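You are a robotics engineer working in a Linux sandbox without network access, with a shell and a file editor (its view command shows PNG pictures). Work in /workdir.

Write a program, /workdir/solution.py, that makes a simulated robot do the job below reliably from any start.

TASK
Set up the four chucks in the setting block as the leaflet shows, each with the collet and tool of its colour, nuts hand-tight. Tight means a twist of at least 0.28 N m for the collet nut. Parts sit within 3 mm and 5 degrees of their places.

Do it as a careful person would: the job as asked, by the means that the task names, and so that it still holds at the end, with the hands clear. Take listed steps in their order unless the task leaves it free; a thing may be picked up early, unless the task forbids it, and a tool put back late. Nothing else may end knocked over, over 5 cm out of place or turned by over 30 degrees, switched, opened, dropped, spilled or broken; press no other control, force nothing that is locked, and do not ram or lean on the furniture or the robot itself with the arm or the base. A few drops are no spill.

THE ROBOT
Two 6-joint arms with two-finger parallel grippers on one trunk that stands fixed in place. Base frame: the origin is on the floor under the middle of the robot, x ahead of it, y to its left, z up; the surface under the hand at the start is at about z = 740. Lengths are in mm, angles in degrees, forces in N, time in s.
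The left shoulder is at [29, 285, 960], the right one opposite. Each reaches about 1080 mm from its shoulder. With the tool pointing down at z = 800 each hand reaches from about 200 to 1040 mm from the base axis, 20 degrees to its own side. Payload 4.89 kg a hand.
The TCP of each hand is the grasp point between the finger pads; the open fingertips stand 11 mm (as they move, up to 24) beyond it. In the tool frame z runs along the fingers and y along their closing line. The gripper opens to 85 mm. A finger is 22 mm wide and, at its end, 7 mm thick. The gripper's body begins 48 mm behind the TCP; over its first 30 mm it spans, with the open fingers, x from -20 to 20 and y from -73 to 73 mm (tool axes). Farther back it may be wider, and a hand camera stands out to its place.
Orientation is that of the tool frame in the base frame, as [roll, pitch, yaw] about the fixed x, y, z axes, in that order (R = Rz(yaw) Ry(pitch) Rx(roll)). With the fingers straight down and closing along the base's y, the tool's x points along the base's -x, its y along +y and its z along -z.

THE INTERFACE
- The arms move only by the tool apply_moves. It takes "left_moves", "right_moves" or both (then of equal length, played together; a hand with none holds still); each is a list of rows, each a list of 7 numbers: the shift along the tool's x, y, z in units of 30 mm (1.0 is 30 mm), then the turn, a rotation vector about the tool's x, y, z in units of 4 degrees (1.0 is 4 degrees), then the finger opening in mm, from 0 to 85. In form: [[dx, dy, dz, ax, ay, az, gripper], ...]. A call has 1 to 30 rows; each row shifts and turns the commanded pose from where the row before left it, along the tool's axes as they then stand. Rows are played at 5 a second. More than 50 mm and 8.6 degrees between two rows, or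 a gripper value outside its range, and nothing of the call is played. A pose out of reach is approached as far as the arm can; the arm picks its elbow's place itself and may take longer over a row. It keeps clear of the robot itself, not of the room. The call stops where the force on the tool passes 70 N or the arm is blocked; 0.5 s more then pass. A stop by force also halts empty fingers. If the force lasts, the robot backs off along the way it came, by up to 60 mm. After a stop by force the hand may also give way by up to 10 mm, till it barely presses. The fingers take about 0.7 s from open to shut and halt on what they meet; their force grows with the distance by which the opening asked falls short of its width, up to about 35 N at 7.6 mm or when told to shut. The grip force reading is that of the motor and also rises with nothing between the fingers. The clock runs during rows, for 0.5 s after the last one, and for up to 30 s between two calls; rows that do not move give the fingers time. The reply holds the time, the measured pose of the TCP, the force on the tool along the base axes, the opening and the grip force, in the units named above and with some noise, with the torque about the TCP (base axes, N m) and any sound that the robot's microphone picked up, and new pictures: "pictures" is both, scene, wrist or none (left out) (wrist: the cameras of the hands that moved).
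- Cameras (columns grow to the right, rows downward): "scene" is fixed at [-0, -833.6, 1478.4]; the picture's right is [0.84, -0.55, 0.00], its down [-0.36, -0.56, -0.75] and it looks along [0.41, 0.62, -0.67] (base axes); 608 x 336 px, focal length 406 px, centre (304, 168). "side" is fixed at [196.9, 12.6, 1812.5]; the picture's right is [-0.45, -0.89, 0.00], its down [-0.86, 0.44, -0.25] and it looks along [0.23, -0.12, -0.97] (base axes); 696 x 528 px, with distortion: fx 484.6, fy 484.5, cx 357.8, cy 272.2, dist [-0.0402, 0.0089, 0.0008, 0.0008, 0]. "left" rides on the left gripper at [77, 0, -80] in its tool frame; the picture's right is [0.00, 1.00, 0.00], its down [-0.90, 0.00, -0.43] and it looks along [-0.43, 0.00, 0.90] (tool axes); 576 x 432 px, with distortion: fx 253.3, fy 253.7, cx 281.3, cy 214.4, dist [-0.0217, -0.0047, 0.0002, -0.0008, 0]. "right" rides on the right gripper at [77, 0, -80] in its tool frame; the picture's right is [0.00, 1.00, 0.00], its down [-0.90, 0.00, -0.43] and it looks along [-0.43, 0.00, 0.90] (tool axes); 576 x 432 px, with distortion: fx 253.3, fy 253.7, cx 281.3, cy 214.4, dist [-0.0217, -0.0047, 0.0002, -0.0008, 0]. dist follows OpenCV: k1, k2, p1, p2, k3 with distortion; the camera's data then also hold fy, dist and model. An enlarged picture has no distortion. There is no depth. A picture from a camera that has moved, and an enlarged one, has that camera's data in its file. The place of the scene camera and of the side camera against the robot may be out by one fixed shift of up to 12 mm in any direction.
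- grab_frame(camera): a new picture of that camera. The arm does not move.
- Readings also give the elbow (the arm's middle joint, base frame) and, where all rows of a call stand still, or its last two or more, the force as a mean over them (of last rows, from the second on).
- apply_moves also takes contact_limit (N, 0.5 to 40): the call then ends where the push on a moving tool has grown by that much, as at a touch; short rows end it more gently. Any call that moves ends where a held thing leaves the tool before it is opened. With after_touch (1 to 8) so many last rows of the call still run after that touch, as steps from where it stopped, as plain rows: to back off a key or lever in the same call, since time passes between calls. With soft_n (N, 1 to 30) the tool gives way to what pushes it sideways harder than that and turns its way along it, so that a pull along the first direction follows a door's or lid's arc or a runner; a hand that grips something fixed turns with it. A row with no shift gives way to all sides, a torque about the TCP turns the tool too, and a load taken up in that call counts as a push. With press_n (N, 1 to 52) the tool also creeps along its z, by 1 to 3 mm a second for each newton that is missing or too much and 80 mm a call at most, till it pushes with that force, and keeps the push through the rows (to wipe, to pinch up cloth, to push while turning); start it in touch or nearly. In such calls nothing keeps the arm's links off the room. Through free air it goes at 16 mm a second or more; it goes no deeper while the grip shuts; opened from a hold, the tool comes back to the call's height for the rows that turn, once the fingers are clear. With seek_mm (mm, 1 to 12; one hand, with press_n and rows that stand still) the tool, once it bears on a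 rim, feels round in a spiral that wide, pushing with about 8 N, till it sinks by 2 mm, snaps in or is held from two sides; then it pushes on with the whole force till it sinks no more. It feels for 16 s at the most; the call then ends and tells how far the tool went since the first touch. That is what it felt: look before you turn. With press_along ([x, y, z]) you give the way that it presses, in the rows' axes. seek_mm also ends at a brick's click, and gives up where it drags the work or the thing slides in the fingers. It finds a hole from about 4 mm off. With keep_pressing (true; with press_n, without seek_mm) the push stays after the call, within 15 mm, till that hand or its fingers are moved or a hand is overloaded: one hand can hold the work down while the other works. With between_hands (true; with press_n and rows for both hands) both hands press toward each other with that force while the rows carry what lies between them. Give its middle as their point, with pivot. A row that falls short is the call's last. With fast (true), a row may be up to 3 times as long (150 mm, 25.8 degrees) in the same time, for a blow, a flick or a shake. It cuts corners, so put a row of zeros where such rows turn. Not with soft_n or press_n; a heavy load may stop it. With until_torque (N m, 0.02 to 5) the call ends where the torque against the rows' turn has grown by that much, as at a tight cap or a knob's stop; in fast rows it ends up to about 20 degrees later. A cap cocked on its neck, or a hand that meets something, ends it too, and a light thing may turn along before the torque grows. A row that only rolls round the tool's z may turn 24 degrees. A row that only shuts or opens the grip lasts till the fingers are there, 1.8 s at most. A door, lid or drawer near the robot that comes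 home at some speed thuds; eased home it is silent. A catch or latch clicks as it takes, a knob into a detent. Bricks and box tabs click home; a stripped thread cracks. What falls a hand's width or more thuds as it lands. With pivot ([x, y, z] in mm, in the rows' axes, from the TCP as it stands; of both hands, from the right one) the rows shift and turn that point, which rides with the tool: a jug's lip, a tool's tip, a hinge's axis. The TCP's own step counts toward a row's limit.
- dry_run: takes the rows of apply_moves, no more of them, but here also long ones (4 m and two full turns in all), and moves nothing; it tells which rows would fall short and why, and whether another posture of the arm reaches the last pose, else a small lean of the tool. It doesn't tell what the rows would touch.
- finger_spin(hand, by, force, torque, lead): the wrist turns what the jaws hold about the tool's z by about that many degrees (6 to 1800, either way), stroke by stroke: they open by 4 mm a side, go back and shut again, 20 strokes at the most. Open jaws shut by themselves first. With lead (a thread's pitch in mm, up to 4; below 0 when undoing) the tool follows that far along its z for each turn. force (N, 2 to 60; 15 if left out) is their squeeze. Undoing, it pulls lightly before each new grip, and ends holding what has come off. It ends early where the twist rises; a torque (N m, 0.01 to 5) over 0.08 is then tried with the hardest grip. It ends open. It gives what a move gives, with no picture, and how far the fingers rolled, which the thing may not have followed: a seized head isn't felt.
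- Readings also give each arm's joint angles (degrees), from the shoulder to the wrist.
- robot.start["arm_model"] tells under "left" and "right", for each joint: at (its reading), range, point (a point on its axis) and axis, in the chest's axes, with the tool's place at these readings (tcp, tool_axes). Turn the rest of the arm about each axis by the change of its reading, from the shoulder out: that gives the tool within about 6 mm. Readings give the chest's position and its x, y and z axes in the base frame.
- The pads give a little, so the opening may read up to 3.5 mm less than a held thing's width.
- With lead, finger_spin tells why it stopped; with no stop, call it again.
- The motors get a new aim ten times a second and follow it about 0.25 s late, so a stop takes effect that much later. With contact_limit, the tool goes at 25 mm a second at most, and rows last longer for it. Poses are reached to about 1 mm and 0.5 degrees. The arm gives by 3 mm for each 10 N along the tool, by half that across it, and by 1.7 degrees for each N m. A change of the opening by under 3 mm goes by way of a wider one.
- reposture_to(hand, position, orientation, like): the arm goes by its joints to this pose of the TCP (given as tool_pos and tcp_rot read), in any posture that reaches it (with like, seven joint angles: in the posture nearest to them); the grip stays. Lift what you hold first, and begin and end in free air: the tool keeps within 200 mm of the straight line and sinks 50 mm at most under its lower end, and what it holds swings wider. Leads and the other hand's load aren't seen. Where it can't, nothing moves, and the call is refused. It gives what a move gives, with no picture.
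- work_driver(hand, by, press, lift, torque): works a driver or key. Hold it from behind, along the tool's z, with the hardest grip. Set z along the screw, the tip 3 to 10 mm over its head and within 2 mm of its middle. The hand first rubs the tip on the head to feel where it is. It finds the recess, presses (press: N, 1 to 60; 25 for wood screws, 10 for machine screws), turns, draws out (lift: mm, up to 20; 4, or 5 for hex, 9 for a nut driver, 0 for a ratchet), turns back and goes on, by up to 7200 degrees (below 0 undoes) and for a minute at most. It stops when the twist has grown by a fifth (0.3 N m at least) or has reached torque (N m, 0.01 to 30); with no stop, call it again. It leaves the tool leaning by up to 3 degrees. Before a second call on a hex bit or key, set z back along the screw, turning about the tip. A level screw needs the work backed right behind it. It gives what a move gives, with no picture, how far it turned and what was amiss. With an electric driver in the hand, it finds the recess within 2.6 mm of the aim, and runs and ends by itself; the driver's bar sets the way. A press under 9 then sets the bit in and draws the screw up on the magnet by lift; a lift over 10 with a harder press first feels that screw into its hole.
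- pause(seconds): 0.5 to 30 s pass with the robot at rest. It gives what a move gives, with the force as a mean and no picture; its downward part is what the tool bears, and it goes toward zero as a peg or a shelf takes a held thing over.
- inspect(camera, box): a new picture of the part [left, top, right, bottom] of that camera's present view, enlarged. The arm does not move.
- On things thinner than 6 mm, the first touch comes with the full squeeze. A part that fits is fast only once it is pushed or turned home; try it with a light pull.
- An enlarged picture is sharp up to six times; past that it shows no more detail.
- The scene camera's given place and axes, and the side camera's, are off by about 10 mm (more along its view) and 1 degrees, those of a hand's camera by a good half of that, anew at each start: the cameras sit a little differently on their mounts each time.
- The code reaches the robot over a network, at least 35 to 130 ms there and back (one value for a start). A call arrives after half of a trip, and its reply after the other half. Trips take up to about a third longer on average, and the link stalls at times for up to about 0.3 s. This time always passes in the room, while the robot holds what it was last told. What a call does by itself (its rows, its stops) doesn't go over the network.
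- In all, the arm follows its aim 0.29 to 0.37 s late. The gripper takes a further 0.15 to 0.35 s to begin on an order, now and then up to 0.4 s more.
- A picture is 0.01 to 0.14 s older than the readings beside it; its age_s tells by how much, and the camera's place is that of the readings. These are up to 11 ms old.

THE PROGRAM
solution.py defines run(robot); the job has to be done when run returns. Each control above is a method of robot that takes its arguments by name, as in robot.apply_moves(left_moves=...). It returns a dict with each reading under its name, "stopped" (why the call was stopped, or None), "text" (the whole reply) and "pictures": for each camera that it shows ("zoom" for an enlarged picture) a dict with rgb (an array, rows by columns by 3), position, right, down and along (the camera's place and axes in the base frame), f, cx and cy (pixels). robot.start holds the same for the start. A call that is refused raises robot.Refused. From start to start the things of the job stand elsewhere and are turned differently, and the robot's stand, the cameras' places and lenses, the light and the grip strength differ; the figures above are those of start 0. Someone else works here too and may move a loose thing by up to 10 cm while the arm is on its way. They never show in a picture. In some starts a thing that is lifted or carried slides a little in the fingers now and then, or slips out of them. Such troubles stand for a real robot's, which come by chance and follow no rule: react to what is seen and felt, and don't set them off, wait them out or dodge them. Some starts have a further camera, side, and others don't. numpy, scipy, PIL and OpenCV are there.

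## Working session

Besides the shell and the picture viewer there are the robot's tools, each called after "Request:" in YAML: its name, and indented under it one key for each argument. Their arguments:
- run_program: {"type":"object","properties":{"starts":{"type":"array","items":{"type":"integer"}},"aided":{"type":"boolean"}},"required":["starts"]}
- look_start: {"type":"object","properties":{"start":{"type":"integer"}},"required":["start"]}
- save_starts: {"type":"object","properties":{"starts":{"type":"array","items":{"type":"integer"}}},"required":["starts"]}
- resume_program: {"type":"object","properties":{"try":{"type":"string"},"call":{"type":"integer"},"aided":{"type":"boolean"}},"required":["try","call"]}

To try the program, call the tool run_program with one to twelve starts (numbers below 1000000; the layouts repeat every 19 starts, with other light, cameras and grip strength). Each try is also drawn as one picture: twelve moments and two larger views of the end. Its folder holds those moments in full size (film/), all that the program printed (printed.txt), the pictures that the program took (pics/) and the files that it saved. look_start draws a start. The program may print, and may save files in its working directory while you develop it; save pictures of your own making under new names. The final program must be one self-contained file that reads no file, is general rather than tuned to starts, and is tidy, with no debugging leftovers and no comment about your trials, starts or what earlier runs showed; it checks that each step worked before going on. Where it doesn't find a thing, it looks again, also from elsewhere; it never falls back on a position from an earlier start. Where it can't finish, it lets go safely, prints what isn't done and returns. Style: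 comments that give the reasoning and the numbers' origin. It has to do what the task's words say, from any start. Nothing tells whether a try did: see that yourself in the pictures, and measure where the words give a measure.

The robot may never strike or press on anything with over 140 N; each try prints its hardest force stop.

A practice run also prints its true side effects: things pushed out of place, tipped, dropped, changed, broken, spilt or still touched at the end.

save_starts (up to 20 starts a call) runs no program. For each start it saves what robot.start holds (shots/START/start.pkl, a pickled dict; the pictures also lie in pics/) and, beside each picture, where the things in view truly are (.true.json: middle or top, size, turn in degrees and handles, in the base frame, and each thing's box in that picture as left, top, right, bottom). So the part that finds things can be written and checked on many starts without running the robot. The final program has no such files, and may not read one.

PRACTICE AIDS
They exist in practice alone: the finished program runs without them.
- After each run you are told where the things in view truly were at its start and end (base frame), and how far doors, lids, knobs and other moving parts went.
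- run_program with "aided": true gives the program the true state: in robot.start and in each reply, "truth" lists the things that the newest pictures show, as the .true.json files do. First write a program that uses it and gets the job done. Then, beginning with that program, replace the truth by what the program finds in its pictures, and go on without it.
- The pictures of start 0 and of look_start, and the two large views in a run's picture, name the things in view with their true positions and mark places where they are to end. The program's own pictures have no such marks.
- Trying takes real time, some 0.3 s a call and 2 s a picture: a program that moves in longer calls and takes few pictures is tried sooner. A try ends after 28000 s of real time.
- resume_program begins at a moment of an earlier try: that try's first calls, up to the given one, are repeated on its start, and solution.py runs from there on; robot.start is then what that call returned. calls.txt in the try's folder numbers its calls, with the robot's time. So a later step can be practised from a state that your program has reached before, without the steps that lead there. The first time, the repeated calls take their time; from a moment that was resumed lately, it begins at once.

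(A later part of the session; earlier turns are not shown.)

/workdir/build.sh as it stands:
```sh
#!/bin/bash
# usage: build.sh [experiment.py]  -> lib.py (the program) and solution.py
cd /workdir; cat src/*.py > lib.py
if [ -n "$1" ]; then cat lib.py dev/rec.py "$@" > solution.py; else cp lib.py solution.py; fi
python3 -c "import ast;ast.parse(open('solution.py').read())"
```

```bash
cd /workdir && cat src/80_job.py dev/rec.py dev/trace.py
```

```text
# ---------------------------------------------------------------- the job

class Job(Cell):
    """The leaflet's steps: chucks, collets, nuts, tools, and then the nuts made tight."""

    TRIES = 8
    NUT_TRAVEL = 5.4        # from resting on the thread to tight: 3.6 turns of 1.5 mm
    THREAD_PITCH = 1.5

    def __init__(self, robot):
        super().__init__(robot)
        self.tight = [False] * len(COLOURS)

    def seat(self, k, shape):
        return Pose(self.block.socket(k) + Z * shape.seat)

    def seat_goals(self, k, shape):
        return [Pose(self.seat(k, shape).p, turn(Z * yaw)) for yaw in range(0, 360, 15)]

    def mouth(self, k):
        """The height of what stands highest in a socket."""
        return max([Block.TOP + Block.KEY] + [part.surface[:, 2].max() for part in self.stacks[k]])

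    # ------------------------------------------------------------ taking a part

    def take(self, part, plan):
        arm, shape = plan.arm, part.shape
        self.rise(arm)
        self.travel(arm, plan.take.at_height(max(self.safe_heights(arm, [plan.take])[0], plan.take.p[2] + 40)))
        # It may have been moved meanwhile, so the last word is with a look from just above.
        others = [self.block] + [thing for thing in self.loose + self.fitted if thing is not part]
        view = arm.close_view(part.surface, 12).behind(others)
        pose, share = refine(shape, part.pose, [view], (4, 3, 2, 1, 1), lift=0.3, tip=0.3)
        if share < 0.5:
            raise Trouble(f"the {shape.name} is no longer where it was")
        take = pose @ part.pose.inverse() @ plan.take
        part.pose = pose
        arm.grip = plan.opening
        arm.play(steps(arm.aim, [take.at_height(arm.aim.p[2])] * 4))
        arm.feel_to(take.p[2] + 2, limit=5)
        if arm.pose.p[2] > take.p[2] + 5:
            raise Trouble(f"something is in the way of the {shape.name}")
        arm.settle(take.at_height(arm.pose.p[2]), within=0.8)
        arm.feel_to(take.p[2], limit=4, mm=1.5)
        stopped = arm.set_grip(0)
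        if stopped or not -3.5 < arm.opening - shape.width < 2.5:
            arm.let_go(plan.opening)
            raise Trouble(f"the fingers did not close on the {shape.name}")
        # The pads centre the part between them and leave it otherwise as it stood.
        seen = arm.pose.inverse() @ pose
        grip = Pose(seen.p * (1, 0, 1), swing(plan.grip.axis, seen.axis * (1, 0, 1)) @ plan.grip.R)
        arm.held = Part(shape, grip)
        self.loose.remove(part)
        if arm.play(steps(arm.aim, [arm.aim.shifted(Z * 24)], mm=8)):
            arm.let_go(plan.opening)
            raise Trouble(f"the {shape.name} is caught")

    def free_spot(self, near):
        """A roomy place on the bench, not far from the given one."""
        spots = self.block.pose.outward(level_grid((-230, -420), (-80, 421), 15, 6 + TABLE - Block.TOP))
        spots = spots.reshape(-1, 3)
        room = np.min([self.terrain.gap(spots)] + [norm((spots[:, None] - part.surface[::3])[..., :2]).min(axis=1)
                                                   for part in self.loose], axis=0)
        return spots[np.argmax(np.minimum(room, 85) - norm(spots - near) / 12)]

    def bench_goals(self, shape, spot):
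        """Ways to leave a part on the bench, best first. Only squat parts are safe to stand up."""
        tilts = [(0,)] * (shape.length < 40) + [(shape.lying[0], -shape.lying[0])]
        return [[shape.resting(spot, tilt, yaw, TABLE + 1) for yaw in range(0, 360, 30) for tilt in pair]
                for pair in tilts]

    def put_down(self, arm):
        """Leave what the hand holds on a free spot of the bench."""
        shape, planner = arm.held.shape, Planner(self, arm.load)
        for near in (self.block.pose.outward(X * -160), arm.pose.p):
            for goals in self.bench_goals(shape, self.free_spot(near)):
                _, pose = planner.best_put(arm, planner.putting(arm.held.pose, goals), 0)
                if pose:
                    self.travel(arm, pose.shifted(Z * 25))
                    arm.feel_to(pose.p[2] - 3, limit=3, mm=3)
                    arm.let_go(arm.opening + 10)
                    return
        raise Trouble(f"there is no room to put the {shape.name} down")

    def make_room(self, part):
        """Where a part cannot go to its socket in one grip, lay it better, or move a neighbour."""
        neighbours = sorted(self.loose, key=lambda other: norm(other.mark - part.mark))[:4]
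        for mover in neighbours:
            for goals in self.bench_goals(mover.shape, self.free_spot(self.block.pose.outward(X * -160))):
                plan = Planner(self, mover).plan(goals)
                if plan:
                    self.take(mover, plan)
                    self.put_down(plan.arm)
                    return
        raise Trouble(f"the {part.shape.name} lies out of the fingers' reach")

    # ------------------------------------------------------------ fitting a part

    def watch(self, arm, points, margin):
        """Near views of the points from the working hand and from the other one standing by."""
        views, observer = [arm.close_view(points, margin)], self.other(arm)
        if self.stand_by(observer):
            hand = Boxes(arm.pose, hand_boxes(arm.opening) + [[-1], [1]])
            views.append(observer.close_view(points, margin).behind([hand]))
        return views

    def sight(self, arm, k):
        """Measure how the part now lies in the fingers, and where its socket is in the same views."""
        load, shape = arm.load, arm.held.shape
        socket = self.block.socket(k)
        views = self.watch(arm, np.vstack([load.surface, socket + 24 * heading(np.arange(0, 360, 45))]), 10)
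        hand, middle = arm.pose, load.pose.outward(Z * np.mean(shape.hold))

        def slid(x):
            return load.pose.turned(turn(hand.R[:, :2] @ x[3:]), middle).shifted(hand.R @ x[:3])

        # A part can slide and swivel in the pads' plane, but hardly out of it.
        best = (None, 0)
        for swivel, slide in product((0, 12, -12, 28, -28), (0, 8)):
            fit = fit_edges(shape.outline, slid, (6, 0.7, 6, 1, 15), views, (6, 4, 3, 2, 1, 1),
                            np.array([0.0, 0, slide, 0, swivel]))
            best = max(best, fit, key=lambda fit: fit[1])
            if best[1] > 0.7:
                break
        if best[1] < 0.35:
            raise Trouble(f"the {shape.name} cannot be made out in the fingers")
        arm.held.pose = hand.inverse() @ best[0]
        views = [view.behind([arm.load] + self.stacks[k][1:]) for view in views]
        if self.stacks[k]:
            base = self.stacks[k][0]
            outline, views = base.shape.outline, [view.behind([self.block]) for view in views]
        else:
            base, outline = self.block, Block.outline
        pose, share = fit_edges(outline, base.pose.shifted, (0.7, 0.7, 0.7), views, (2, 1.5, 1))
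        return (pose.p - base.pose.p) * (share > 0.35)

    def insert(self, arm, k, put):
        """Carry the held part over its socket, line it up by sight, lower it by feel and let go."""
        shape = arm.held.shape
        seat = self.seat(k, shape).p

        def hand_for(z):
            """The hand's pose with the part upright over the seat and its foot at this height."""
            R = swing(put.R @ arm.held.pose.axis, Z) @ put.R
            return Pose(np.r_[seat[:2], z] - R @ arm.held.pose.p, R)

        hover = self.mouth(k) + 18
        self.travel(arm, hand_for(hover))
        for _ in range(3):
            seat = self.seat(k, shape).p + self.sight(arm, k)
            if angle(arm.load.pose.axis, Z) < 3 and norm((arm.load.pose.p - seat)[:2]) < 4:
                break
            planner = Planner(self, arm.load)
            options = planner.putting(arm.held.pose, self.seat_goals(k, shape))
            put = planner.best_put(arm, options, lean_and_yaw(put.R)[1])[1]
            if not put:
                raise Trouble(f"the {shape.name} has slid too far in the fingers")
            self.travel(arm, hand_for(hover))

        # Where the narrow fit begins, and how near its seat the part must get, both over the seat.
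        entry, enough = {"chuck": (9, 8), "collet": (14, 13), "nut": (5, 1.5), "tool": (34, 22)}[shape.kind]
        if not arm.feel_to(hand_for(seat[2] + entry + 2.5).p[2], limit=4):
            for push in (4, 6, 8):
                arm.settle(hand_for(max(arm.load.pose.p[2], seat[2] + entry + 2)))
                # The first few mm go in a move of their own, in which the arm strays least.
                if not arm.feel_to(hand_for(seat[2] + entry - 4).p[2], limit=push, mm=2):
                    arm.feel_to(hand_for(seat[2] - 1.5).p[2], limit=push, mm=3)
                if arm.load.pose.p[2] < seat[2] + enough:
                    break
                arm.move(arm.aim.shifted(Z * 3))
        if arm.load.pose.p[2] > seat[2] + enough and shape.kind == "tool":
            arm.play([arm.aim] * 2, press_n=5, seek_mm=4)
        if arm.load.pose.p[2] > seat[2] + enough + 4 * (shape is NUT):       # a cocked nut rights itself
            arm.move(hand_for(hover), mm=15)
            raise Trouble(f"the {shape.name} does not go in")
        arm.let_go(arm.opening + 9)

    def height_over_seat(self, arm, k, shape, expected=(0, 6)):
        """How high a part stands over its seat, by sight; None if it is not there or askew."""
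        seat = self.seat(k, shape)
        views = self.watch(arm, [self.block.socket(k) + Z * 20, seat.outward(Z * shape.length)], 28)
        views = [view.behind([self.block] + [part for part in self.fitted if part.shape is not shape
                                             or part not in self.stacks[k]]) for view in views]
        pose, share = max((refine(shape, seat.shifted(Z * z), views, (4, 3, 2, 1, 1), shift=0.8, lift=4, tip=1.5)
                           for z in expected), key=lambda fit: fit[1])
        if share < 0.45 or angle(pose.axis, Z) > 5:
            return None
        return pose.p[2] - seat.p[2]

    # ------------------------------------------------------------ turning chucks and nuts

    def straddle(self, k, tip, width, arm=None):
        """Put an open, upright hand around what stands in a socket, its fingertips at that height."""
        def pose(yaw):
            return Pose(np.r_[self.block.socket(k)[:2], tip + fingertip(width)], tool_axes(yaw))

        arms = sorted(self.arms, key=lambda a: (a is not arm, norm(pose(0).p - a.linkage.points[0])))
        arm = next((a for a in arms if a.linkage.solve(pose(0)) and a.linkage.solve(pose(0).at_height(980))), None)
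        if not arm:
            raise OutOfReach(f"neither hand can stand upright over socket T{k + 1}")
        lean, yaw = lean_and_yaw(arm.aim.R)
        if norm((arm.aim.p - pose(0).p)[:2]) > 3 or norm(lean) > 2 or abs(yaw) > 125:
            for each in self.arms:
                self.rise(each)
            self.stand_by(self.other(arm))
            arm.grip = round(width + 10)
            self.travel(arm, pose(90).at_height(max(self.mouth(k), tip + 28) + 35))
        else:
            arm.play(arm.rolled(90 - yaw, 22))
        arm.feel_to(pose(90).p[2], limit=5)
        if arm.pose.p[2] > pose(90).p[2] + 4:
            raise Trouble(f"something is in the way at socket T{k + 1}")
        arm.settle(pose(90).at_height(arm.pose.p[2]))
        return arm

    def drop_over_keys(self, arm, k):
        """Turn a chuck that rests on the drive keys, pressing lightly, until its slots take them."""
        top = self.seat(k, CHUCKS[k]).p[2] + Block.KEY + CHUCKS[k].length
        arm = self.straddle(k, top - 19, CHUCKS[k].width, arm)
        arm.set_grip(0)
        start, way = arm.pose, -1
        # 10 N bends the arm by 3 mm, which pushes the slots in as they pass at 15 degrees a second.
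        arm.play([arm.aim] * 2, press_n=10)
        for _ in range(10):
            # Between yaw 100 and -100 the camera stays on the near side, away from the leaflet.
            left = 100 - way * lean_and_yaw(arm.aim.R)[1]
            bumped = arm.play([arm.aim] * 2 + arm.rolled(way * min(left, 48), 3), press_n=10, until_torque=0.22)
            if arm.pose.p[2] < start.p[2] - 4:
                break
            if bumped or left < 50:
                way = -way
            if norm((arm.pose.p - start.p)[:2]) > 0.4:
                arm.settle(Pose(start.p, tool_axes(lean_and_yaw(arm.aim.R)[1])))
        arm.let_go(CHUCKS[k].width + 10)
        return arm

    def stroke(self, arm, degrees, step, torque, sink=0.0):
        """Grip the nut, turn it clockwise, let go and come back; returns whether the torque came."""
        start = arm.pose
        arm.set_grip(0)
        if abs(arm.opening - NUT.width) > 3.5:
            arm.let_go(NUT.width + 10)
            raise Trouble("the fingers did not close on the nut")
        stopped = arm.play(arm.rolled(-degrees, step, sink), until_torque=torque)
        arm.let_go(NUT.width + 10)
        back = arm.rolled(90 - lean_and_yaw(arm.aim.R)[1], 22)
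        arm.play(back + steps(back[-1], [Pose(start.p, tool_axes(90))]))
        return "torque" in (stopped or "")

    def start_nut(self, arm, k):
        """Run a nut on by two turns: fast on its thread, while the collet still takes the tool."""
        arm = self.straddle(k, self.seat(k, NUT).p[2] + 7, NUT.width, arm)
        for _ in range(4):
            if self.stroke(arm, 180, 20, 0.25, sink=0.75 * self.THREAD_PITCH):
                break
        return arm

    def tighten(self, k):
        # With the fingertips 11 mm down the nut, the longest tool ends 4 mm short of the palm.
        arm = self.straddle(k, self.seat(k, NUT).p[2] - self.NUT_TRAVEL + NUT.length - 11, NUT.width)
        if not any(self.stroke(arm, 180, 20, 0.2, sink=self.THREAD_PITCH / 2) for _ in range(10)):
            raise Trouble(f"the nut of T{k + 1} does not come home")
        # Aim well over the 0.28 N m asked. A weak grip slips at about 0.45, and then less has to do.
        if not any(self.stroke(arm, 45, 3, torque) for torque in (0.44, 0.38, 0.32)):
            raise Trouble(f"the fingers slip on the nut of T{k + 1}")
        height = self.height_over_seat(arm, k, NUT, (-self.NUT_TRAVEL,))
        self.rise(arm)
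        if height is None or abs(height + self.NUT_TRAVEL) > 2.5:
            raise Trouble(f"the nut of T{k + 1} is tight but not down")
        self.tight[k] = True

    # ------------------------------------------------------------ the order of work

    def finish(self, arm, k, shape):
        """Turn home what was set into a socket and check it by sight; returns whether it is right."""
        height = self.height_over_seat(arm, k, shape)
        if shape.kind == "chuck" and height is not None and 2.7 < height < 9:
            arm = self.drop_over_keys(arm, k)
            height = self.height_over_seat(arm, k, shape)
        if shape is NUT and height is not None and height > -1.5:
            arm = self.start_nut(arm, k)
            height = self.height_over_seat(arm, k, shape, (-3, 0))
        right = height is not None and (-7 < height < -1.2 if shape is NUT else abs(height) < 2.7)
        if right:
            self.stacks[k].append(Part(shape, self.seat(k, shape).shifted(Z * height * (shape is NUT))))
        arm.move(arm.aim.shifted(Z * 35), mm=12)
        self.rise(arm)
        return right

    def bring(self, k, shape):
        """One try at fitting a part; returns whether it is in place."""
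        choice = [part for part in self.loose if part.shape is shape]
        if not choice:
            self.lookalikes = []
            raise Trouble(f"the {shape.name} is nowhere to be seen")
        part = min(choice, key=lambda part: norm(part.mark - self.block.socket(k)) - 300 * part.pose.axis[2])
        if part.pose.axis[2] < 0.99 or part.pose.p[2] > TABLE + 5:
            self.examine(part)
        plan = Planner(self, part).plan(self.seat_goals(k, shape))
        if not plan:
            self.make_room(part)
            return False
        self.stand_by(self.other(plan.arm))
        self.take(part, plan)
        self.insert(plan.arm, k, plan.put)
        return self.finish(plan.arm, k, shape)

    def free_hands(self):
        """Set down what a hand still holds, by feel if no good place is found, and lift it clear."""
        for arm in self.arms:
            with suppress(Trouble):
                if arm.held:
                    self.put_down(arm)
            with suppress(Trouble):
                if arm.held:
                    arm.feel_to(TABLE, limit=4)
            if arm.grip == 0:
                arm.let_go(arm.opening + 10)
            self.rise(arm)

    def fit(self, k, shape):
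        for attempt in range(self.TRIES):
            try:
                if attempt:
                    self.free_hands()
                    self.survey()
                if self.bring(k, shape):
                    return
            except Trouble as trouble:
                print(f"T{k + 1}: {trouble}")

    def awkwardness(self, shape):
        """Standing parts go first: they fall over easily and are in the way of lying ones."""
        return min([-round(part.pose.axis[2]) for part in self.loose if part.shape is shape], default=2)

    def work(self):
        for attempt in range(3):
            with suppress(*[Trouble] * (attempt < 2)):
                self.get_bearings()
                break
        for step, shapes in enumerate((CHUCKS, COLLETS, [NUT] * 4, TOOLS)):
            for k in sorted(range(4), key=lambda k: self.awkwardness(shapes[k])):
                if len(self.stacks[k]) == step:
                    self.fit(k, shapes[k])
        for k, _ in product(range(4), range(3)):
            try:
                if len(self.stacks[k]) == 4 and not self.tight[k]:
                    self.tighten(k)
            except Trouble as trouble:
                print(trouble)
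                self.free_hands()

    def report(self):
        for k, (colour, stack) in enumerate(zip(COLOURS, self.stacks)):
            undone = ["chuck", "collet", "nut", "tool", "tightening"][len(stack) + self.tight[k]:]
            print(f"T{k + 1} ({colour}):", "not done: " + ", ".join(undone) if undone else "done")


def run(robot):
    job = Job(robot)
    try:
        job.work()
    except (Trouble, robot.Refused) as trouble:
        print("Giving up:", trouble)
    with suppress(Trouble, robot.Refused):
        job.free_hands()
        for arm in job.arms:
            job.park(arm)
    job.report()


# ---- development recorder (not part of the final program)
import pickle as _pk, time as _time
class Recorder:
    def __init__(s, robot):
        s._r = robot; s.Refused = robot.Refused; s.start = robot.start; s.n = 0
        s._f = open('log.pkl', 'wb'); s._put('start', {}, robot.start); s.t0 = _time.time()
    def _put(s, name, kw, out):
        o = {k: v for k, v in out.items() if k != 'pictures'}
        o['pictures'] = {c: {k: v for k, v in p.items() if k != 'rgb'} for c, p in out.get('pictures', {}).items()}
        o['wall'] = _time.time(); o['cpu'] = _time.process_time()
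        _pk.dump((s.n, name, kw, o), s._f); s._f.flush()
    def note(s, tag, **data):
        _pk.dump((s.n, 'note', tag, data), s._f); s._f.flush()
    def __getattr__(s, name):
        def call(**kw):
            out = getattr(s._r, name)(**kw); s.n += 1; s._put(name, kw, out)
            return out
        return call

# ---- development tracing (not part of the final program)
import os, traceback
cv2.setNumThreads(1)
np.set_printoptions(precision=1, suppress=True, linewidth=200)
_out = open('out.txt', 'w'); _R = [None]; _J = [None]; _depth = [0]
def _fmt(x):
    if isinstance(x, Pose):
        if x.axis[2] < -0.02 : l, y = lean_and_yaw(x.R); return '%s l%.0f@%.0f y%.0f' % (x.p, norm(l), bearing(-x.axis), y)
        return '%s t%.1f@%.0f' % (x.p, angle(x.axis, Z), bearing(x.axis))
    if isinstance(x, Part): return '<%s %s>' % (x.shape.name, _fmt(x.pose))
    if isinstance(x, (Shape, Arm)): return x.name
    if isinstance(x, Plan): return 'Plan(%s take %s o%d put %s)' % (x.arm.name, _fmt(x.take), x.opening, _fmt(x.put))
    if isinstance(x, (list, tuple)): return '[%d]' % len(x) if len(x) > 3 else '(' + ', '.join(map(_fmt, x)) + ')'
    if isinstance(x, (float, np.floating)): return '%.2f' % x
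    if isinstance(x, (Cell, Planner, View, Boxes)) or callable(x): return ''
    return str(x)[:70]
def _say(*a):
    r = _R[0]; t = max([a_.reply['t'] for a_ in _J[0].arms]) if _J[0] else 0
    print('%4d %4.0f %s' % (r.n, t, ' ' * _depth[0]), *a, file=_out, flush=True)
def _wrap(owner, name, after=None, before=True):
    f = getattr(owner, name) if owner else globals()[name]
    def g(*a, **k):
        head = name + ' ' + ' '.join(_fmt(x) for x in list(a) + list(k.values()))
        if before: _say(head)
        _depth[0] += 1; c = _time.process_time()
        try: r = f(*a, **k)
        except Exception as e:
            _say('!!', name, repr(e)); raise
        finally: _depth[0] -= 1
        c = _time.process_time() - c
        extra = after(r, *a, **k) if after else ''
        if r is not None or extra or not before: _say('=' + name if before else head, '->', _fmt(r), extra or '', 'cpu%.0f' % c if c > 2 else '')
        return r
    if owner: setattr(owner, name, g)
    else: globals()[name] = g
def _state(job):
    P = lambda p: (p.shape.name, p.pose.p, p.pose.R)
    if job.block: _R[0].note('state', block=(job.block.pose.p, job.block.pose.R), arms={a.name: (a.mount.p, a.mount.R, a.bias, a.wood) for a in job.arms},
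               loose=[P(p) for p in job.loose], stacks=[[P(p) for p in s] for s in job.stacks])
def _stock(r, job, views):
    _R[0].note('stock', views=[v.n for v in views]); _state(job)
    return '%d: ' % len(job.loose) + ' '.join(_fmt(p) for p in job.loose if p.pose.axis[2] < .99 or abs(p.pose.p[2] - 741.5) > 3.5)
def _fit(r, outline, place, spread, views, *a):
    owner = getattr(outline, '__self__', None)
    _R[0].note('fit', shape=getattr(owner, 'name', 'block'), views=[v.n for v in views], p=r[0].p, R=r[0].R, share=r[1]); return getattr(owner, 'name', 'block')
_vi = View.__init__
def _view_init(s, *a): _vi(s, *a); s.n = _R[0].n
View.__init__ = _view_init
_ji = Job.__init__
def _job_init(s, *a): _ji(s, *a); _J[0] = s
Job.__init__ = _job_init
_fe = fit_edges; _quiet = [0]
def fit_edges(*a):
    r = _fe(*a)
    if not _quiet[0]: _say('fit', _fit(r, *a), _fmt(r))
    return r
_se = search
def search(*a):
    _quiet[0] = 1
    try: return _se(*a)
    finally: _quiet[0] = 0
for _n in 'find_block survey examine park take put_down make_room insert straddle drop_over_keys start_nut tighten finish bring'.split(): _wrap(Job, _n)
_wrap(Job, 'take_stock', _stock, False); _wrap(Planner, 'plan', None, False)
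_wrap(Job, 'sight', lambda r, j, a, k: _fmt(a.load), False); _wrap(Job, 'height_over_seat', None, False); _wrap(Job, 'stroke', None, False)
_wrap(Arm, 'feel_to', lambda r, a, *x, **k: _fmt(a.load.pose if a.held else a.pose), False)
_wrap(None, 'calibrate', lambda r, b, v: _fmt(b.pose) + str([((MOUNT.inverse() @ a.mount).p, a.bias) for a in _J[0].arms]), False)
_ob = Arm.objection
def _objection(a, p):
    r = _ob(a, p)
    if r: _say('objection', a.name, _fmt(p[-1]), r[:200].replace('\n', ' '))
    return r
Arm.objection = _objection
_run = run
def run(robot):
    _R[0] = Recorder(robot)
    try: _run(_R[0])
    except Exception:
        _say(traceback.format_exc()); raise
    finally: _say('END cpu %.0f wall %.0f' % (_time.process_time(), _time.time() - _R[0].t0))
```

```bash
cd /workdir && ./build.sh dev/trace.py && cat dev/logs.py && cat dev/o.sh
```

```text
import pickle,glob,cv2,numpy as np,json
np.set_printoptions(precision=2,suppress=True,linewidth=190)
def folder(r): return glob.glob('/workdir/runs/%03d_*'%r)[0] if isinstance(r,int) else r
def load(r):
    f=open(folder(r)+'/log.pkl','rb');L=[]
    while True:
        try:L.append(pickle.load(f))
        except EOFError:break
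    return L
import sys; sys.path.insert(0,'/workdir')
import lib
class Rb:
    Refused=Exception
class Run:
    """Rebuilds the arms and every hand-camera View of a recorded run."""
    def __init__(s,r):
        s.dir=folder(r); s.L=load(r); s.robot=Rb(); s.robot.start=s.L[0][3]
        s.arms={h:lib.Arm(s.robot,h) for h in('left','right')}
        s.shots={}; s.notes=[]; last=s.robot.start; s.replies={}
        for n,name,kw,o in s.L:
            if name=='note': s.notes.append((n,kw,o)); continue
            if 'left_tool_pos' in o: last=o
            s.replies[n]=last
            if name in('grab_frame','inspect') and kw['camera'] in s.arms:
                c=list(o['pictures'])[0]; s.shots[n]=(kw['camera'],c,o['pictures'][c],last)
        fs=[f for f in glob.glob(s.dir+'/pics/*.png') if not f.split('/')[-1].startswith('000_')]
        fs.sort(key=lambda f:int(f.split('/')[-1].split('_')[0])); fs=fs[max(0,len(fs)-len(s.shots)):]
        if len(fs)!=len(s.shots): print('pictures',len(fs),'shots',len(s.shots))
        s.files=dict(zip(s.shots,fs))
    def bgr(s,n): return cv2.imread(s.files[n])
    def view(s,n):
        h,c,p,rep=s.shots[n]; a=s.arms[h]; a.reply=rep
        b=s.bgr(n); v=lib.View(dict(p,rgb=b[:,:,::-1]),a); v.bgr=b; v.n=n
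        return v
    def tagged(s,tag): return [(n,d) for n,t,d in s.notes if t==tag]
    def views(s,tag): return [s.view(n) for n,d in s.tagged(tag)]
def calibrated(d):
    r=Run(d); pose,c=pickle.load(open('/workdir/cal006.pkl','rb'))[d]
    for h,(m,b) in c.items(): r.arms[h].mount,r.arms[h].bias=m,b
    r.block=lib.Block(pose); r.sv=r.views('survey')
    G=lib.level_grid(pose.p-[260,450,0],pose.p+[0,450,0],15,740).reshape(-1,3)
    for a in r.arms.values(): a.wood=lib.wood_hue([v for v in r.sv if v.arm is a],G)
    r.truth=list({str(dd['truth']['centre']):dd['truth'] for n,dd in r.tagged('part')}.values())
    return r
def matim(v):
    m=lib.materials(v)[...,:6]
    return np.clip(m[...,:5]@np.array([(-200,-200,55),(-200,55,55),(-200,30,-200),(55,-200,-200),(-200,-200,-200.)])+m[...,5:]*200+(1-m[...,5:])*[90,130,160],0,255).astype('u1')
def draw(v,items,s=1.5,im=None):
    if im is None: im=cv2.resize((255*(np.clip(v.rgb[...,::-1],0,255)/255.)**.7).astype('u1'),None,fx=s,fy=s,interpolation=cv2.INTER_CUBIC)
    for pose,ol in items:
        P=pose.outward(ol(pose.inward(v.eye.p)).points);P=P[v.sees(P)]
        for u in (v.project(P)+.5)*s-.5: cv2.circle(im,tuple(np.round(u).astype(int).tolist()),1 if s*v.f>900 else 0,(255,0,255),-1)
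    return im
def shape_of(name):
    if 'nut' in name: return lib.NUT
    k=[c in name.split('-')[0] for c in lib.COLOURS].index(True)
    return (lib.CHUCKS if 'chuck' in name else lib.COLLETS if 'collet' in name else lib.TOOLS)[k]
#!/bin/bash
for d in "$@"; do sed -E "s/stopped in row//; s/.right hand.: the//; s/force on the tool changed.*/touch/; s/\.0([],])/\1/g; s/-ringed|-collared//g; s/  +/ /g" $d/out.txt | cut -c1-190; done
```

View /workdir/start0/pics/000_side.png

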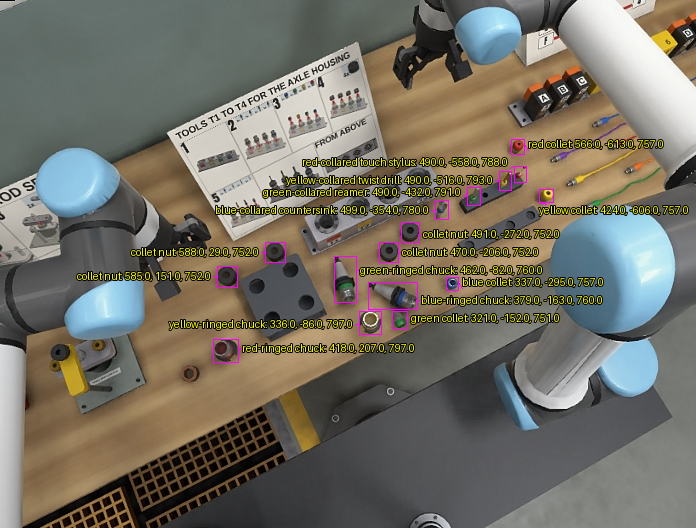

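Request:
run_program:
  starts: [1,0]

```text
start 1: the program ran to its end; ended at 1995 s after 1520 calls; force stops 0; side effects: none; picture: runs/012_start1/film.png
truly, at the start (base frame, mm): red-ringed chuck middle [425.0, 322.0, 797.0], turned 106.0 degrees; red collet middle [479.0, -281.0, 757.0], turned -10.0 degrees; red-collared touch stylus middle [390.0, -408.0, 788.0], turned -90.0 degrees; yellow-ringed chuck middle [387.0, -138.0, 797.0], turned -13.0 degrees; yellow collet middle [287.0, -127.0, 757.0], turned 166.0 degrees; yellow-collared twist drill middle [390.0, -366.0, 793.0], turned -90.0 degrees; green-ringed chuck middle [292.0, 341.0, 797.0], turned 112.0 degrees; green collet middle [228.0, -361.0, 757.0], turned 0.0 degrees; green-collared reamer middle [390.0, -282.0, 791.0], turned -90.0 degrees; blue-ringed chuck middle [361.0, -38.0, 797.0], turned -33.0 degrees; blue collet middle [404.0, -221.0, 757.0], turned 11.0 degrees; blue-collared countersink middle [452.0, -347.0, 780.0], turned 179.0 degrees; collet nut middle [285.0, -43.0, 752.0], turned 97.0 degrees; collet nut middle [361.0, 79.0, 752.0], turned -56.0 degrees; collet nut middle [339.0, -221.0, 752.0], turned -150.0 degrees; collet nut middle [530.0, -341.0, 752.0], turned 97.0 degrees
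truly, at the end (base frame, mm): red-ringed chuck middle [480.0, 46.0, 803.0], turned -91.0 degrees; red collet middle [480.0, 46.0, 854.0], turned -28.0 degrees; red-collared touch stylus middle [480.0, 46.0, 882.0], turned -89.0 degrees; yellow-ringed chuck middle [481.0, -31.0, 809.0], turned -15.0 degrees; yellow collet middle [287.0, -127.0, 757.0], turned 166.0 degrees; yellow-collared twist drill middle [390.0, -366.0, 793.0], turned -90.0 degrees; green-ringed chuck middle [480.0, -109.0, 803.0], turned 89.0 degrees; green collet middle [228.0, -361.0, 757.0], turned 0.0 degrees; green-collared reamer middle [390.0, -282.0, 791.0], turned -90.0 degrees; blue-ringed chuck middle [480.0, -187.0, 803.0], turned -91.0 degrees; blue collet middle [480.0, -187.0, 854.0], turned 10.0 degrees; blue-collared countersink middle [481.0, -187.0, 877.0], turned -166.0 degrees; collet nut middle [285.0, -43.0, 752.0], turned 97.0 degrees; collet nut middle [480.0, 46.0, 863.0], turned 95.0 degrees; collet nut middle [480.0, -187.0, 863.0], turned 29.0 degrees; collet nut middle [530.0, -341.0, 752.0], turned 97.0 degrees
T2: the yellow chuck slipped out of the fingers
T2: the yellow chuck is not where it seemed to be
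T2: the yellow chuck is not where it seemed to be
T2: the yellow chuck is not where it seemed to be
T2: the yellow chuck is nowhere to be seen
T2: the yellow chuck is not where it seemed to be
T2: the yellow chuck is nowhere to be seen
T2: the yellow chuck is not where it seemed to be
T3: the left arm finds no way to its goal
T3: the left arm finds no way to its goal
T3: the left arm finds no way to its goal
T3: the left arm finds no way to its goal
T3: the left arm finds no way to its goal
T3: the left arm finds no way to its goal
T3: the left arm finds no way to its goal
T3: the left arm finds no way to its goal
T1 (red): done
T2 (yellow): not done: chuck, collet, nut, tool, tightening
T3 (green): not done: collet, nut, tool, tightening
T4 (blue): done

start 0: the program crashed; ended at 231 s after 199 calls; force stops 0; side effects: th chuck2 is still touched; picture: runs/012_start0/film.png
truly, at the start (base frame, mm): red-ringed chuck middle [418.0, 207.0, 797.0], turned -162.0 degrees; red collet middle [566.0, -613.0, 757.0], turned -141.0 degrees; red-collared touch stylus middle [490.0, -558.0, 788.0], turned -90.0 degrees; yellow-ringed chuck middle [336.0, -86.0, 797.0], turned 100.0 degrees; yellow collet middle [424.0, -606.0, 757.0], turned -65.0 degrees; yellow-collared twist drill middle [490.0, -516.0, 793.0], turned -90.0 degrees; green-ringed chuck middle [462.0, -82.0, 760.0], turned -89.0 degrees; green collet middle [321.0, -152.0, 751.0], turned -88.0 degrees; green-collared reamer middle [490.0, -432.0, 791.0], turned -90.0 degrees; blue-ringed chuck middle [379.0, -163.0, 760.0], turned -65.0 degrees; blue collet middle [337.0, -295.0, 757.0], turned -77.0 degrees; blue-collared countersink middle [499.0, -354.0, 780.0], turned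 18.0 degrees; collet nut middle [585.0, 151.0, 752.0], turned -78.0 degrees; collet nut middle [491.0, -272.0, 752.0], turned -174.0 degrees; collet nut middle [588.0, 29.0, 752.0], turned 103.0 degrees; collet nut middle [470.0, -206.0, 752.0], turned -82.0 degrees
truly, at the end (base frame, mm): red-ringed chuck middle [580.0, -103.0, 803.0], turned 91.0 degrees; red collet middle [566.0, -613.0, 757.0], turned -141.0 degrees; red-collared touch stylus middle [490.0, -558.0, 788.0], turned -90.0 degrees; yellow-ringed chuck middle [580.0, -181.0, 803.0], turned 91.0 degrees; yellow collet middle [424.0, -606.0, 757.0], turned -65.0 degrees; yellow-collared twist drill middle [490.0, -516.0, 793.0], turned -90.0 degrees; green-ringed chuck middle [548.0, -258.0, 905.0], turned -22.0 degrees; green collet middle [321.0, -152.0, 751.0], turned -88.0 degrees; green-collared reamer middle [490.0, -432.0, 791.0], turned -90.0 degrees; blue-ringed chuck middle [379.0, -163.0, 760.0], turned -65.0 degrees; blue collet middle [337.0, -295.0, 757.0], turned -77.0 degrees; blue-collared countersink middle [499.0, -354.0, 780.0], turned 18.0 degrees; collet nut middle [585.0, 151.0, 752.0], turned -78.0 degrees; collet nut middle [491.0, -272.0, 752.0], turned -174.0 degrees; collet nut middle [588.0, 29.0, 752.0], turned 103.0 degrees; collet nut middle [470.0, -206.0, 752.0], turned -82.0 degrees
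T3: the green chuck cannot be made out in the fingers
Traceback (most recent call last):
  File "solution.py", line 1878, in run
    try: _run(_R[0])
         ~~~~^^^^^^^
  File "solution.py", line 1774, in run
    job.work()
    ~~~~~~~~^^
  File "solution.py", line 1756, in work
    self.fit(k, shapes[k])
    ~~~~~~~~^^^^^^^^^^^^^^
  File "solution.py", line 1737, in fit
    self.free_hands()
    ~~~~~~~~~~~~~~~^^
  File "solution.py", line 1725, in free_hands
    self.put_down(arm)
    ~~~~~~~~~~~~~^^^^^
  File "solution.py", line 1828, in g
    try: r = f(*a, **k)
             ~^^^^^^^^^
  File "solution.py", line 1488, in put_down
    for goals in self.bench_goals(shape, self.free_spot(near)):
                 ~~~~~~~~~~~~~~~~^^^^^^^^^^^^^^^^^^^^^^^^^^^^^
  File "solution.py", line 1480, in bench_goals
    tilts = [(0,)] * (shape.length < 40) + [(shape.lying[0], -shape.lying[0])]
            ~~~~~~~^~~~~~~~~~~~~~~~~~~~~
TypeError: can't multiply sequence by non-int of type 'numpy.bool'
```

```bash
cd /workdir && head -150 runs/012_start1/out.txt | cut -c1-200; tail -1 runs/012_start1/out.txt
```

```text
   0    0  find_block 
   0    0   park  left
  98   75   fit block ([480.  -70.3 811.9] t0.0@0, 0.79)
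  98   75  calibrate  [14] -> 0.79 [480.  -70.3 811.9] t0.0@0[(array([1.4, 3.4, 5.4]), array([0.2, 0. , 0.1])), (array([7.8, 0.2, 0.4]), array([-0.2, -0. , -0.1]))] 
  98   75  take_stock  [24] -> None 16: <blue tool [ 451.9 -348.3  745.7] t0.3@97> cpu23
  98   75  bring  0 red chuck
  99   75   plan  [24] -> Plan(left take [424.5 321.  855.7] l0@43 y0 o46 put [479.8  46.7 863.5] l0@-30 y-30)  
 101  101   take  <red chuck [424.4 320.9 738.1] t0.1@43> Plan(left take [424.5 321.  855.7] l0@43 y0 o46 put [479.8  46.7 863.5] l0@-30 y-30)
 104  104    fit red chuck ([425.4 321.5 738.4] t0.2@15, 0.79)
 106  108    feel_to left 857.97 5 -> False [425.3 321.7 857.3] l0@-45 y0 
 107  109    feel_to left 855.97 4 1.50 -> False [425.2 321.8 855.5] l0@-45 y0 
 109  112   insert  left 0 [479.8  46.7 863.5] l0@-30 y-30
 113  116     fit red chuck ([479.7  45.6 837.9] t0.7@119, 0.74)
 113  116     fit block ([479.9 -70.5 812. ] t0.0@0, 0.78)
 113  116    sight  left 0 -> [-0.1 -0.3  0.1] <red chuck [479.7  45.6 837.9] t0.7@119> 
 114  120    feel_to left 872.59 4 -> False [479.3  45.8 758.3] t0.7@123 
 119  126    feel_to left 866.09 4 2 -> False [479.5  46.7 752.5] t0.1@123 
 120  127    feel_to left 859.59 4 3 -> True [479.4  46.8 752.4] t0.1@123 
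 121  129   finish  left 0 red chuck
 123  129     fit red chuck ([479.5  46.4 752.2] t0.3@114, 0.69)
 123  129     fit red chuck ([479.5  46.4 752.2] t0.3@115, 0.69)
 123  129    height_over_seat  left 0 red chuck -> 6.26  
 123  129    drop_over_keys  left 0
 123  129     straddle  0 846.42 31.70 left
 125  132      feel_to left 869.98 5 -> False [479.9  46.7 870.4] l1@-39 y90 
 126  133     =straddle -> left  
 130  142    =drop_over_keys -> left  
 132  142     fit red chuck ([481.   46.6 751.9] t0.2@-158, 0.71)
 132  142     fit red chuck ([481.   46.6 751.9] t0.2@-157, 0.71)
 132  142    height_over_seat  left 0 red chuck -> 6.02  
 133  143   =finish -> False  
 133  143  =bring -> False  
 133  143  survey 
 185  185   take_stock  [24] -> None 16: <red chuck [480.7  45.1 751.7] t0.4@127> cpu31
 185  185  bring  0 red chuck
 185  185   examine  <red chuck [480.7  45.1 751.7] t0.4@127>
 191  221    fit red chuck ([480.7  46.4 752. ] t0.2@145, 0.71)
 192  221   plan  [24] -> Plan(left take [480.5  46.6 869.5] l0@145 y-30 o46 put [479.8  46.7 863.5] l0@-30 y-30)  
 192  221   take  <red chuck [480.7  46.4 752. ] t0.2@145> Plan(left take [480.5  46.6 869.5] l0@145 y-30 o46 put [479.8  46.7 863.5] l0@-30 y-30)
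 195  226    fit red chuck ([480.8  45.9 751.9] t0.2@135, 0.67)
 197  230    feel_to left 871.49 5 -> False [480.9  45.5 870.4] l0@150 y-30 
 199  232    feel_to left 869.49 4 1.50 -> False [480.2  46.7 869.1] l0@150 y-30 
 201  235   insert  left 0 [479.8  46.7 863.5] l0@-30 y-30
 205  237     fit red chuck ([480.8  46.5 835.2] t0.2@103, 0.72)
 205  237     fit block ([479.9 -70.4 812.4] t0.0@0, 0.78)
 205  237    sight  left 0 -> [-0.1 -0.1  0.5] <red chuck [480.8  46.5 835.2] t0.2@103> 
 206  241    feel_to left 874.54 4 -> False [481.   45.8 759. ] t0.2@103 
 208  244    feel_to left 868.04 4 2 -> False [480.1  45.8 752.7] t0.2@103 
 209  245    feel_to left 861.54 4 3 -> True [480.1  45.9 752.8] t0.2@103 
 210  247   finish  left 0 red chuck
 212  247     fit red chuck ([480.1  45.7 752.6] t0.4@103, 0.67)
 212  247     fit red chuck ([480.2  45.7 752.6] t0.4@105, 0.67)
 212  247    height_over_seat  left 0 red chuck -> 6.67  
 212  247    drop_over_keys  left 0
 212  247     straddle  0 846.42 31.70 left
 214  250      feel_to left 869.98 5 -> False [479.2  46.8 870.2] l0@-153 y90 
 217  253     =straddle -> left  
 221  262    =drop_over_keys -> left  
 223  262     fit red chuck ([480.6  46.1 752.3] t0.1@65, 0.68)
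 223  262     fit red chuck ([480.6  46.1 752.4] t0.1@84, 0.68)
 223  262    height_over_seat  left 0 red chuck -> 6.42  
 224  264   =finish -> False  
 224  264  =bring -> False  cpu2
 224  264  survey 
 276  305   take_stock  [24] -> None 16: <nut [ 529.8 -341.1  763.8] l0@178 y0> <red chuck [480.7  45.5 754.3] t0.2@85> cpu31
 276  305  bring  0 red chuck
 276  305   examine  <red chuck [480.7  45.5 754.3] t0.2@85>
 282  341    fit red chuck ([487.8  40.1 752.6] t6.3@139, 0.64)
 283  341   plan  [24] -> Plan(left take [480.4  47.3 871.2] l9@-22 y-30 o46 put [482.2  45.3 865. ] l15@-30 y-30)  
 283  341   take  <red chuck [487.8  40.1 752.6] t6.3@139> Plan(left take [480.4  47.3 871.2] l9@-22 y-30 o46 put [482.2  45.3 865. ] l15@-30 y-30)
 286  346    fit red chuck ([487.9  40.  752.5] t6.3@140, 0.83)
 288  350    feel_to left 873.19 5 -> False [480.1  47.5 872.3] l9@-23 y-30 
 289  351    feel_to left 871.19 4 1.50 -> False [478.9  47.7 871.2] l9@-23 y-30 
 291  354   insert  left 0 [482.2  45.3 865. ] l15@-30 y-30
 295  357     fit red chuck ([470.4  52.9 836. ] t6.2@-30, 0.73)
 295  357     fit block ([480.1 -70.4 812. ] t0.0@0, 0.85)
 295  357    sight  left 0 -> [ 0.1 -0.1  0.1] <red chuck [470.4  52.9 836. ] t6.2@-30> 
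 299  358     fit red chuck ([478.9  47.2 834.6] t0.1@77, 0.71)
 299  358     fit block ([480.1 -70.3 812.1] t0.0@0, 0.78)
 299  358    sight  left 0 -> [ 0.1 -0.   0.2] <red chuck [478.9  47.2 834.6] t0.1@77> 
 300  362    feel_to left 876.59 4 -> False [480.1  46.6 757.3] t0.1@77 
 301  364    feel_to left 870.09 4 2 -> False [480.1  46.5 752.4] t0.1@77 
 302  365    feel_to left 863.59 4 3 -> True [479.9  46.7 752.3] t0.0@-162 
 303  366   finish  left 0 red chuck
 305  366     fit red chuck ([480.8  46.2 752.5] t0.7@155, 0.64)
 305  366     fit red chuck ([480.7  46.2 752.5] t0.7@151, 0.64)
 305  366    height_over_seat  left 0 red chuck -> 6.54  
 305  366    drop_over_keys  left 0
 305  366     straddle  0 846.42 31.70 left
 309  374      feel_to left 869.98 5 -> False [479.4  47.1 869.1] l0@-117 y90 
 313  379     =straddle -> left  
 322  398    =drop_over_keys -> left  
 324  398     fit red chuck ([479.8  46.9 746.5] t0.1@-147, 0.71)
 324  398     fit red chuck ([479.8  46.9 746.5] t0.1@-155, 0.72)
 324  398    height_over_seat  left 0 red chuck -> 0.60  
 326  401   =finish -> True  
 326  401  =bring -> True  cpu2
 326  401  bring  1 yellow chuck
 327  401   plan  [24] -> Plan(right take [ 386.3 -137.7  858.4] l0@95 y30 o46 put [479.9 -31.3 863.5] l0@30 y30)  
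 329  406   take  <yellow chuck [ 386.4 -138.4  740.8] t0.3@95> Plan(right take [ 386.3 -137.7  858.4] l0@95 y30 o46 put [479.9 -31.3 863.5] l0@30 y30)
 332  408    fit yellow chuck ([ 386.6 -138.5  740.6] t0.2@130, 0.77)
 334  412    feel_to right 860.20 5 -> False [ 384.9 -138.4  861. ] l0@75 y30 
 336  415    feel_to right 858.20 4 1.50 -> False [ 386.1 -137.5  858.1] l0@75 y30 
 338  418   insert  right 1 [479.9 -31.3 863.5] l0@30 y30
 342  421     fit yellow chuck ([481.  -30.9 833.9] t0.2@146, 0.72)
 342  421     fit block ([480.1 -70.7 812. ] t0.0@0, 0.72)
 342  421    sight  right 1 -> [ 0.1 -0.4  0.1] <yellow chuck [481.  -30.9 833.9] t0.2@146> 
 343  425     !! feel_to Trouble('the yellow chuck slipped out of the fingers')
 343  425    !! insert Trouble('the yellow chuck slipped out of the fingers')
 343  425   !! bring Trouble('the yellow chuck slipped out of the fingers')
 345  428  survey 
 397  469   take_stock  [24] -> None 15: <yellow chuck [ 403.  -391.7  852.9] l0@124 y0> cpu26
 397  469  bring  1 yellow chuck
 397  469   examine  <yellow chuck [ 403.  -391.7  852.9] l0@124 y0>
 403  502    fit yellow chuck ([ 402.5 -396.2  854.3] l3@-109 y0, 0.06)
 403  502    !! examine Trouble('the yellow chuck is not where it seemed to be')
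 403  502   !! bring Trouble('the yellow chuck is not where it seemed to be')
 403  502  survey 
 455  543   take_stock  [24] -> None 15: <yellow chuck [ 402.9 -391.5  852.5] l0@13 y0> cpu28
 455  543  bring  1 yellow chuck
 455  543   examine  <yellow chuck [ 402.9 -391.5  852.5] l0@13 y0>
 461  577    fit yellow chuck ([ 392.8 -389.   851.8] l6@-172 y0, 0.02)
 461  577    !! examine Trouble('the yellow chuck is not where it seemed to be')
 461  577   !! bring Trouble('the yellow chuck is not where it seemed to be')
 461  577  survey 
 513  619   take_stock  [24] -> None 15: <yellow chuck [ 402.9 -391.2  852.7] l0@132 y0> cpu31
 513  619  bring  1 yellow chuck
 513  619   examine  <yellow chuck [ 402.9 -391.2  852.7] l0@132 y0>
 519  655    fit yellow chuck ([ 402.9 -395.7  854. ] l2@-104 y0, 0.06)
 519  655    !! examine Trouble('the yellow chuck is not where it seemed to be')
 519  655   !! bring Trouble('the yellow chuck is not where it seemed to be')
 519  655  survey 
 571  697   take_stock  [24] -> None 14: <blue tool [ 451.9 -347.9  745. ] t0.1@97> cpu29
 571  697  bring  1 yellow chuck
 571  697   !! bring Trouble('the yellow chuck is nowhere to be seen')
 571  697  survey 
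 623  768   take_stock  [24] -> None 15: <yellow chuck [ 402.4 -391.1  853.3] l0@102 y0> cpu27
 623  768  bring  1 yellow chuck
 623  768   examine  <yellow chuck [ 402.4 -391.1  853.3] l0@102 y0>
 629  801    fit yellow chuck ([ 402.3 -395.6  854.3] l2@-114 y0, 0.07)
 629  801    !! examine Trouble('the yellow chuck is not where it seemed to be')
 629  801   !! bring Trouble('the yellow chuck is not where it seemed to be')
 629  801  survey 
 681  842   take_stock  [24] -> None 14:  cpu29
 681  842  bring  1 yellow chuck
 681  842   !! bring Trouble('the yellow chuck is nowhere to be seen')
 681  842  survey 
 733  913   take_stock  [24] -> None 15: <yellow chuck [ 402.2 -391.3  852.6] l0@177 y0> cpu28
 733  913  bring  1 yellow chuck
 733  913   examine  <yellow chuck [ 402.2 -391.3  852.6] l0@177 y0>
1520 1995  END cpu 502 wall 2736
```

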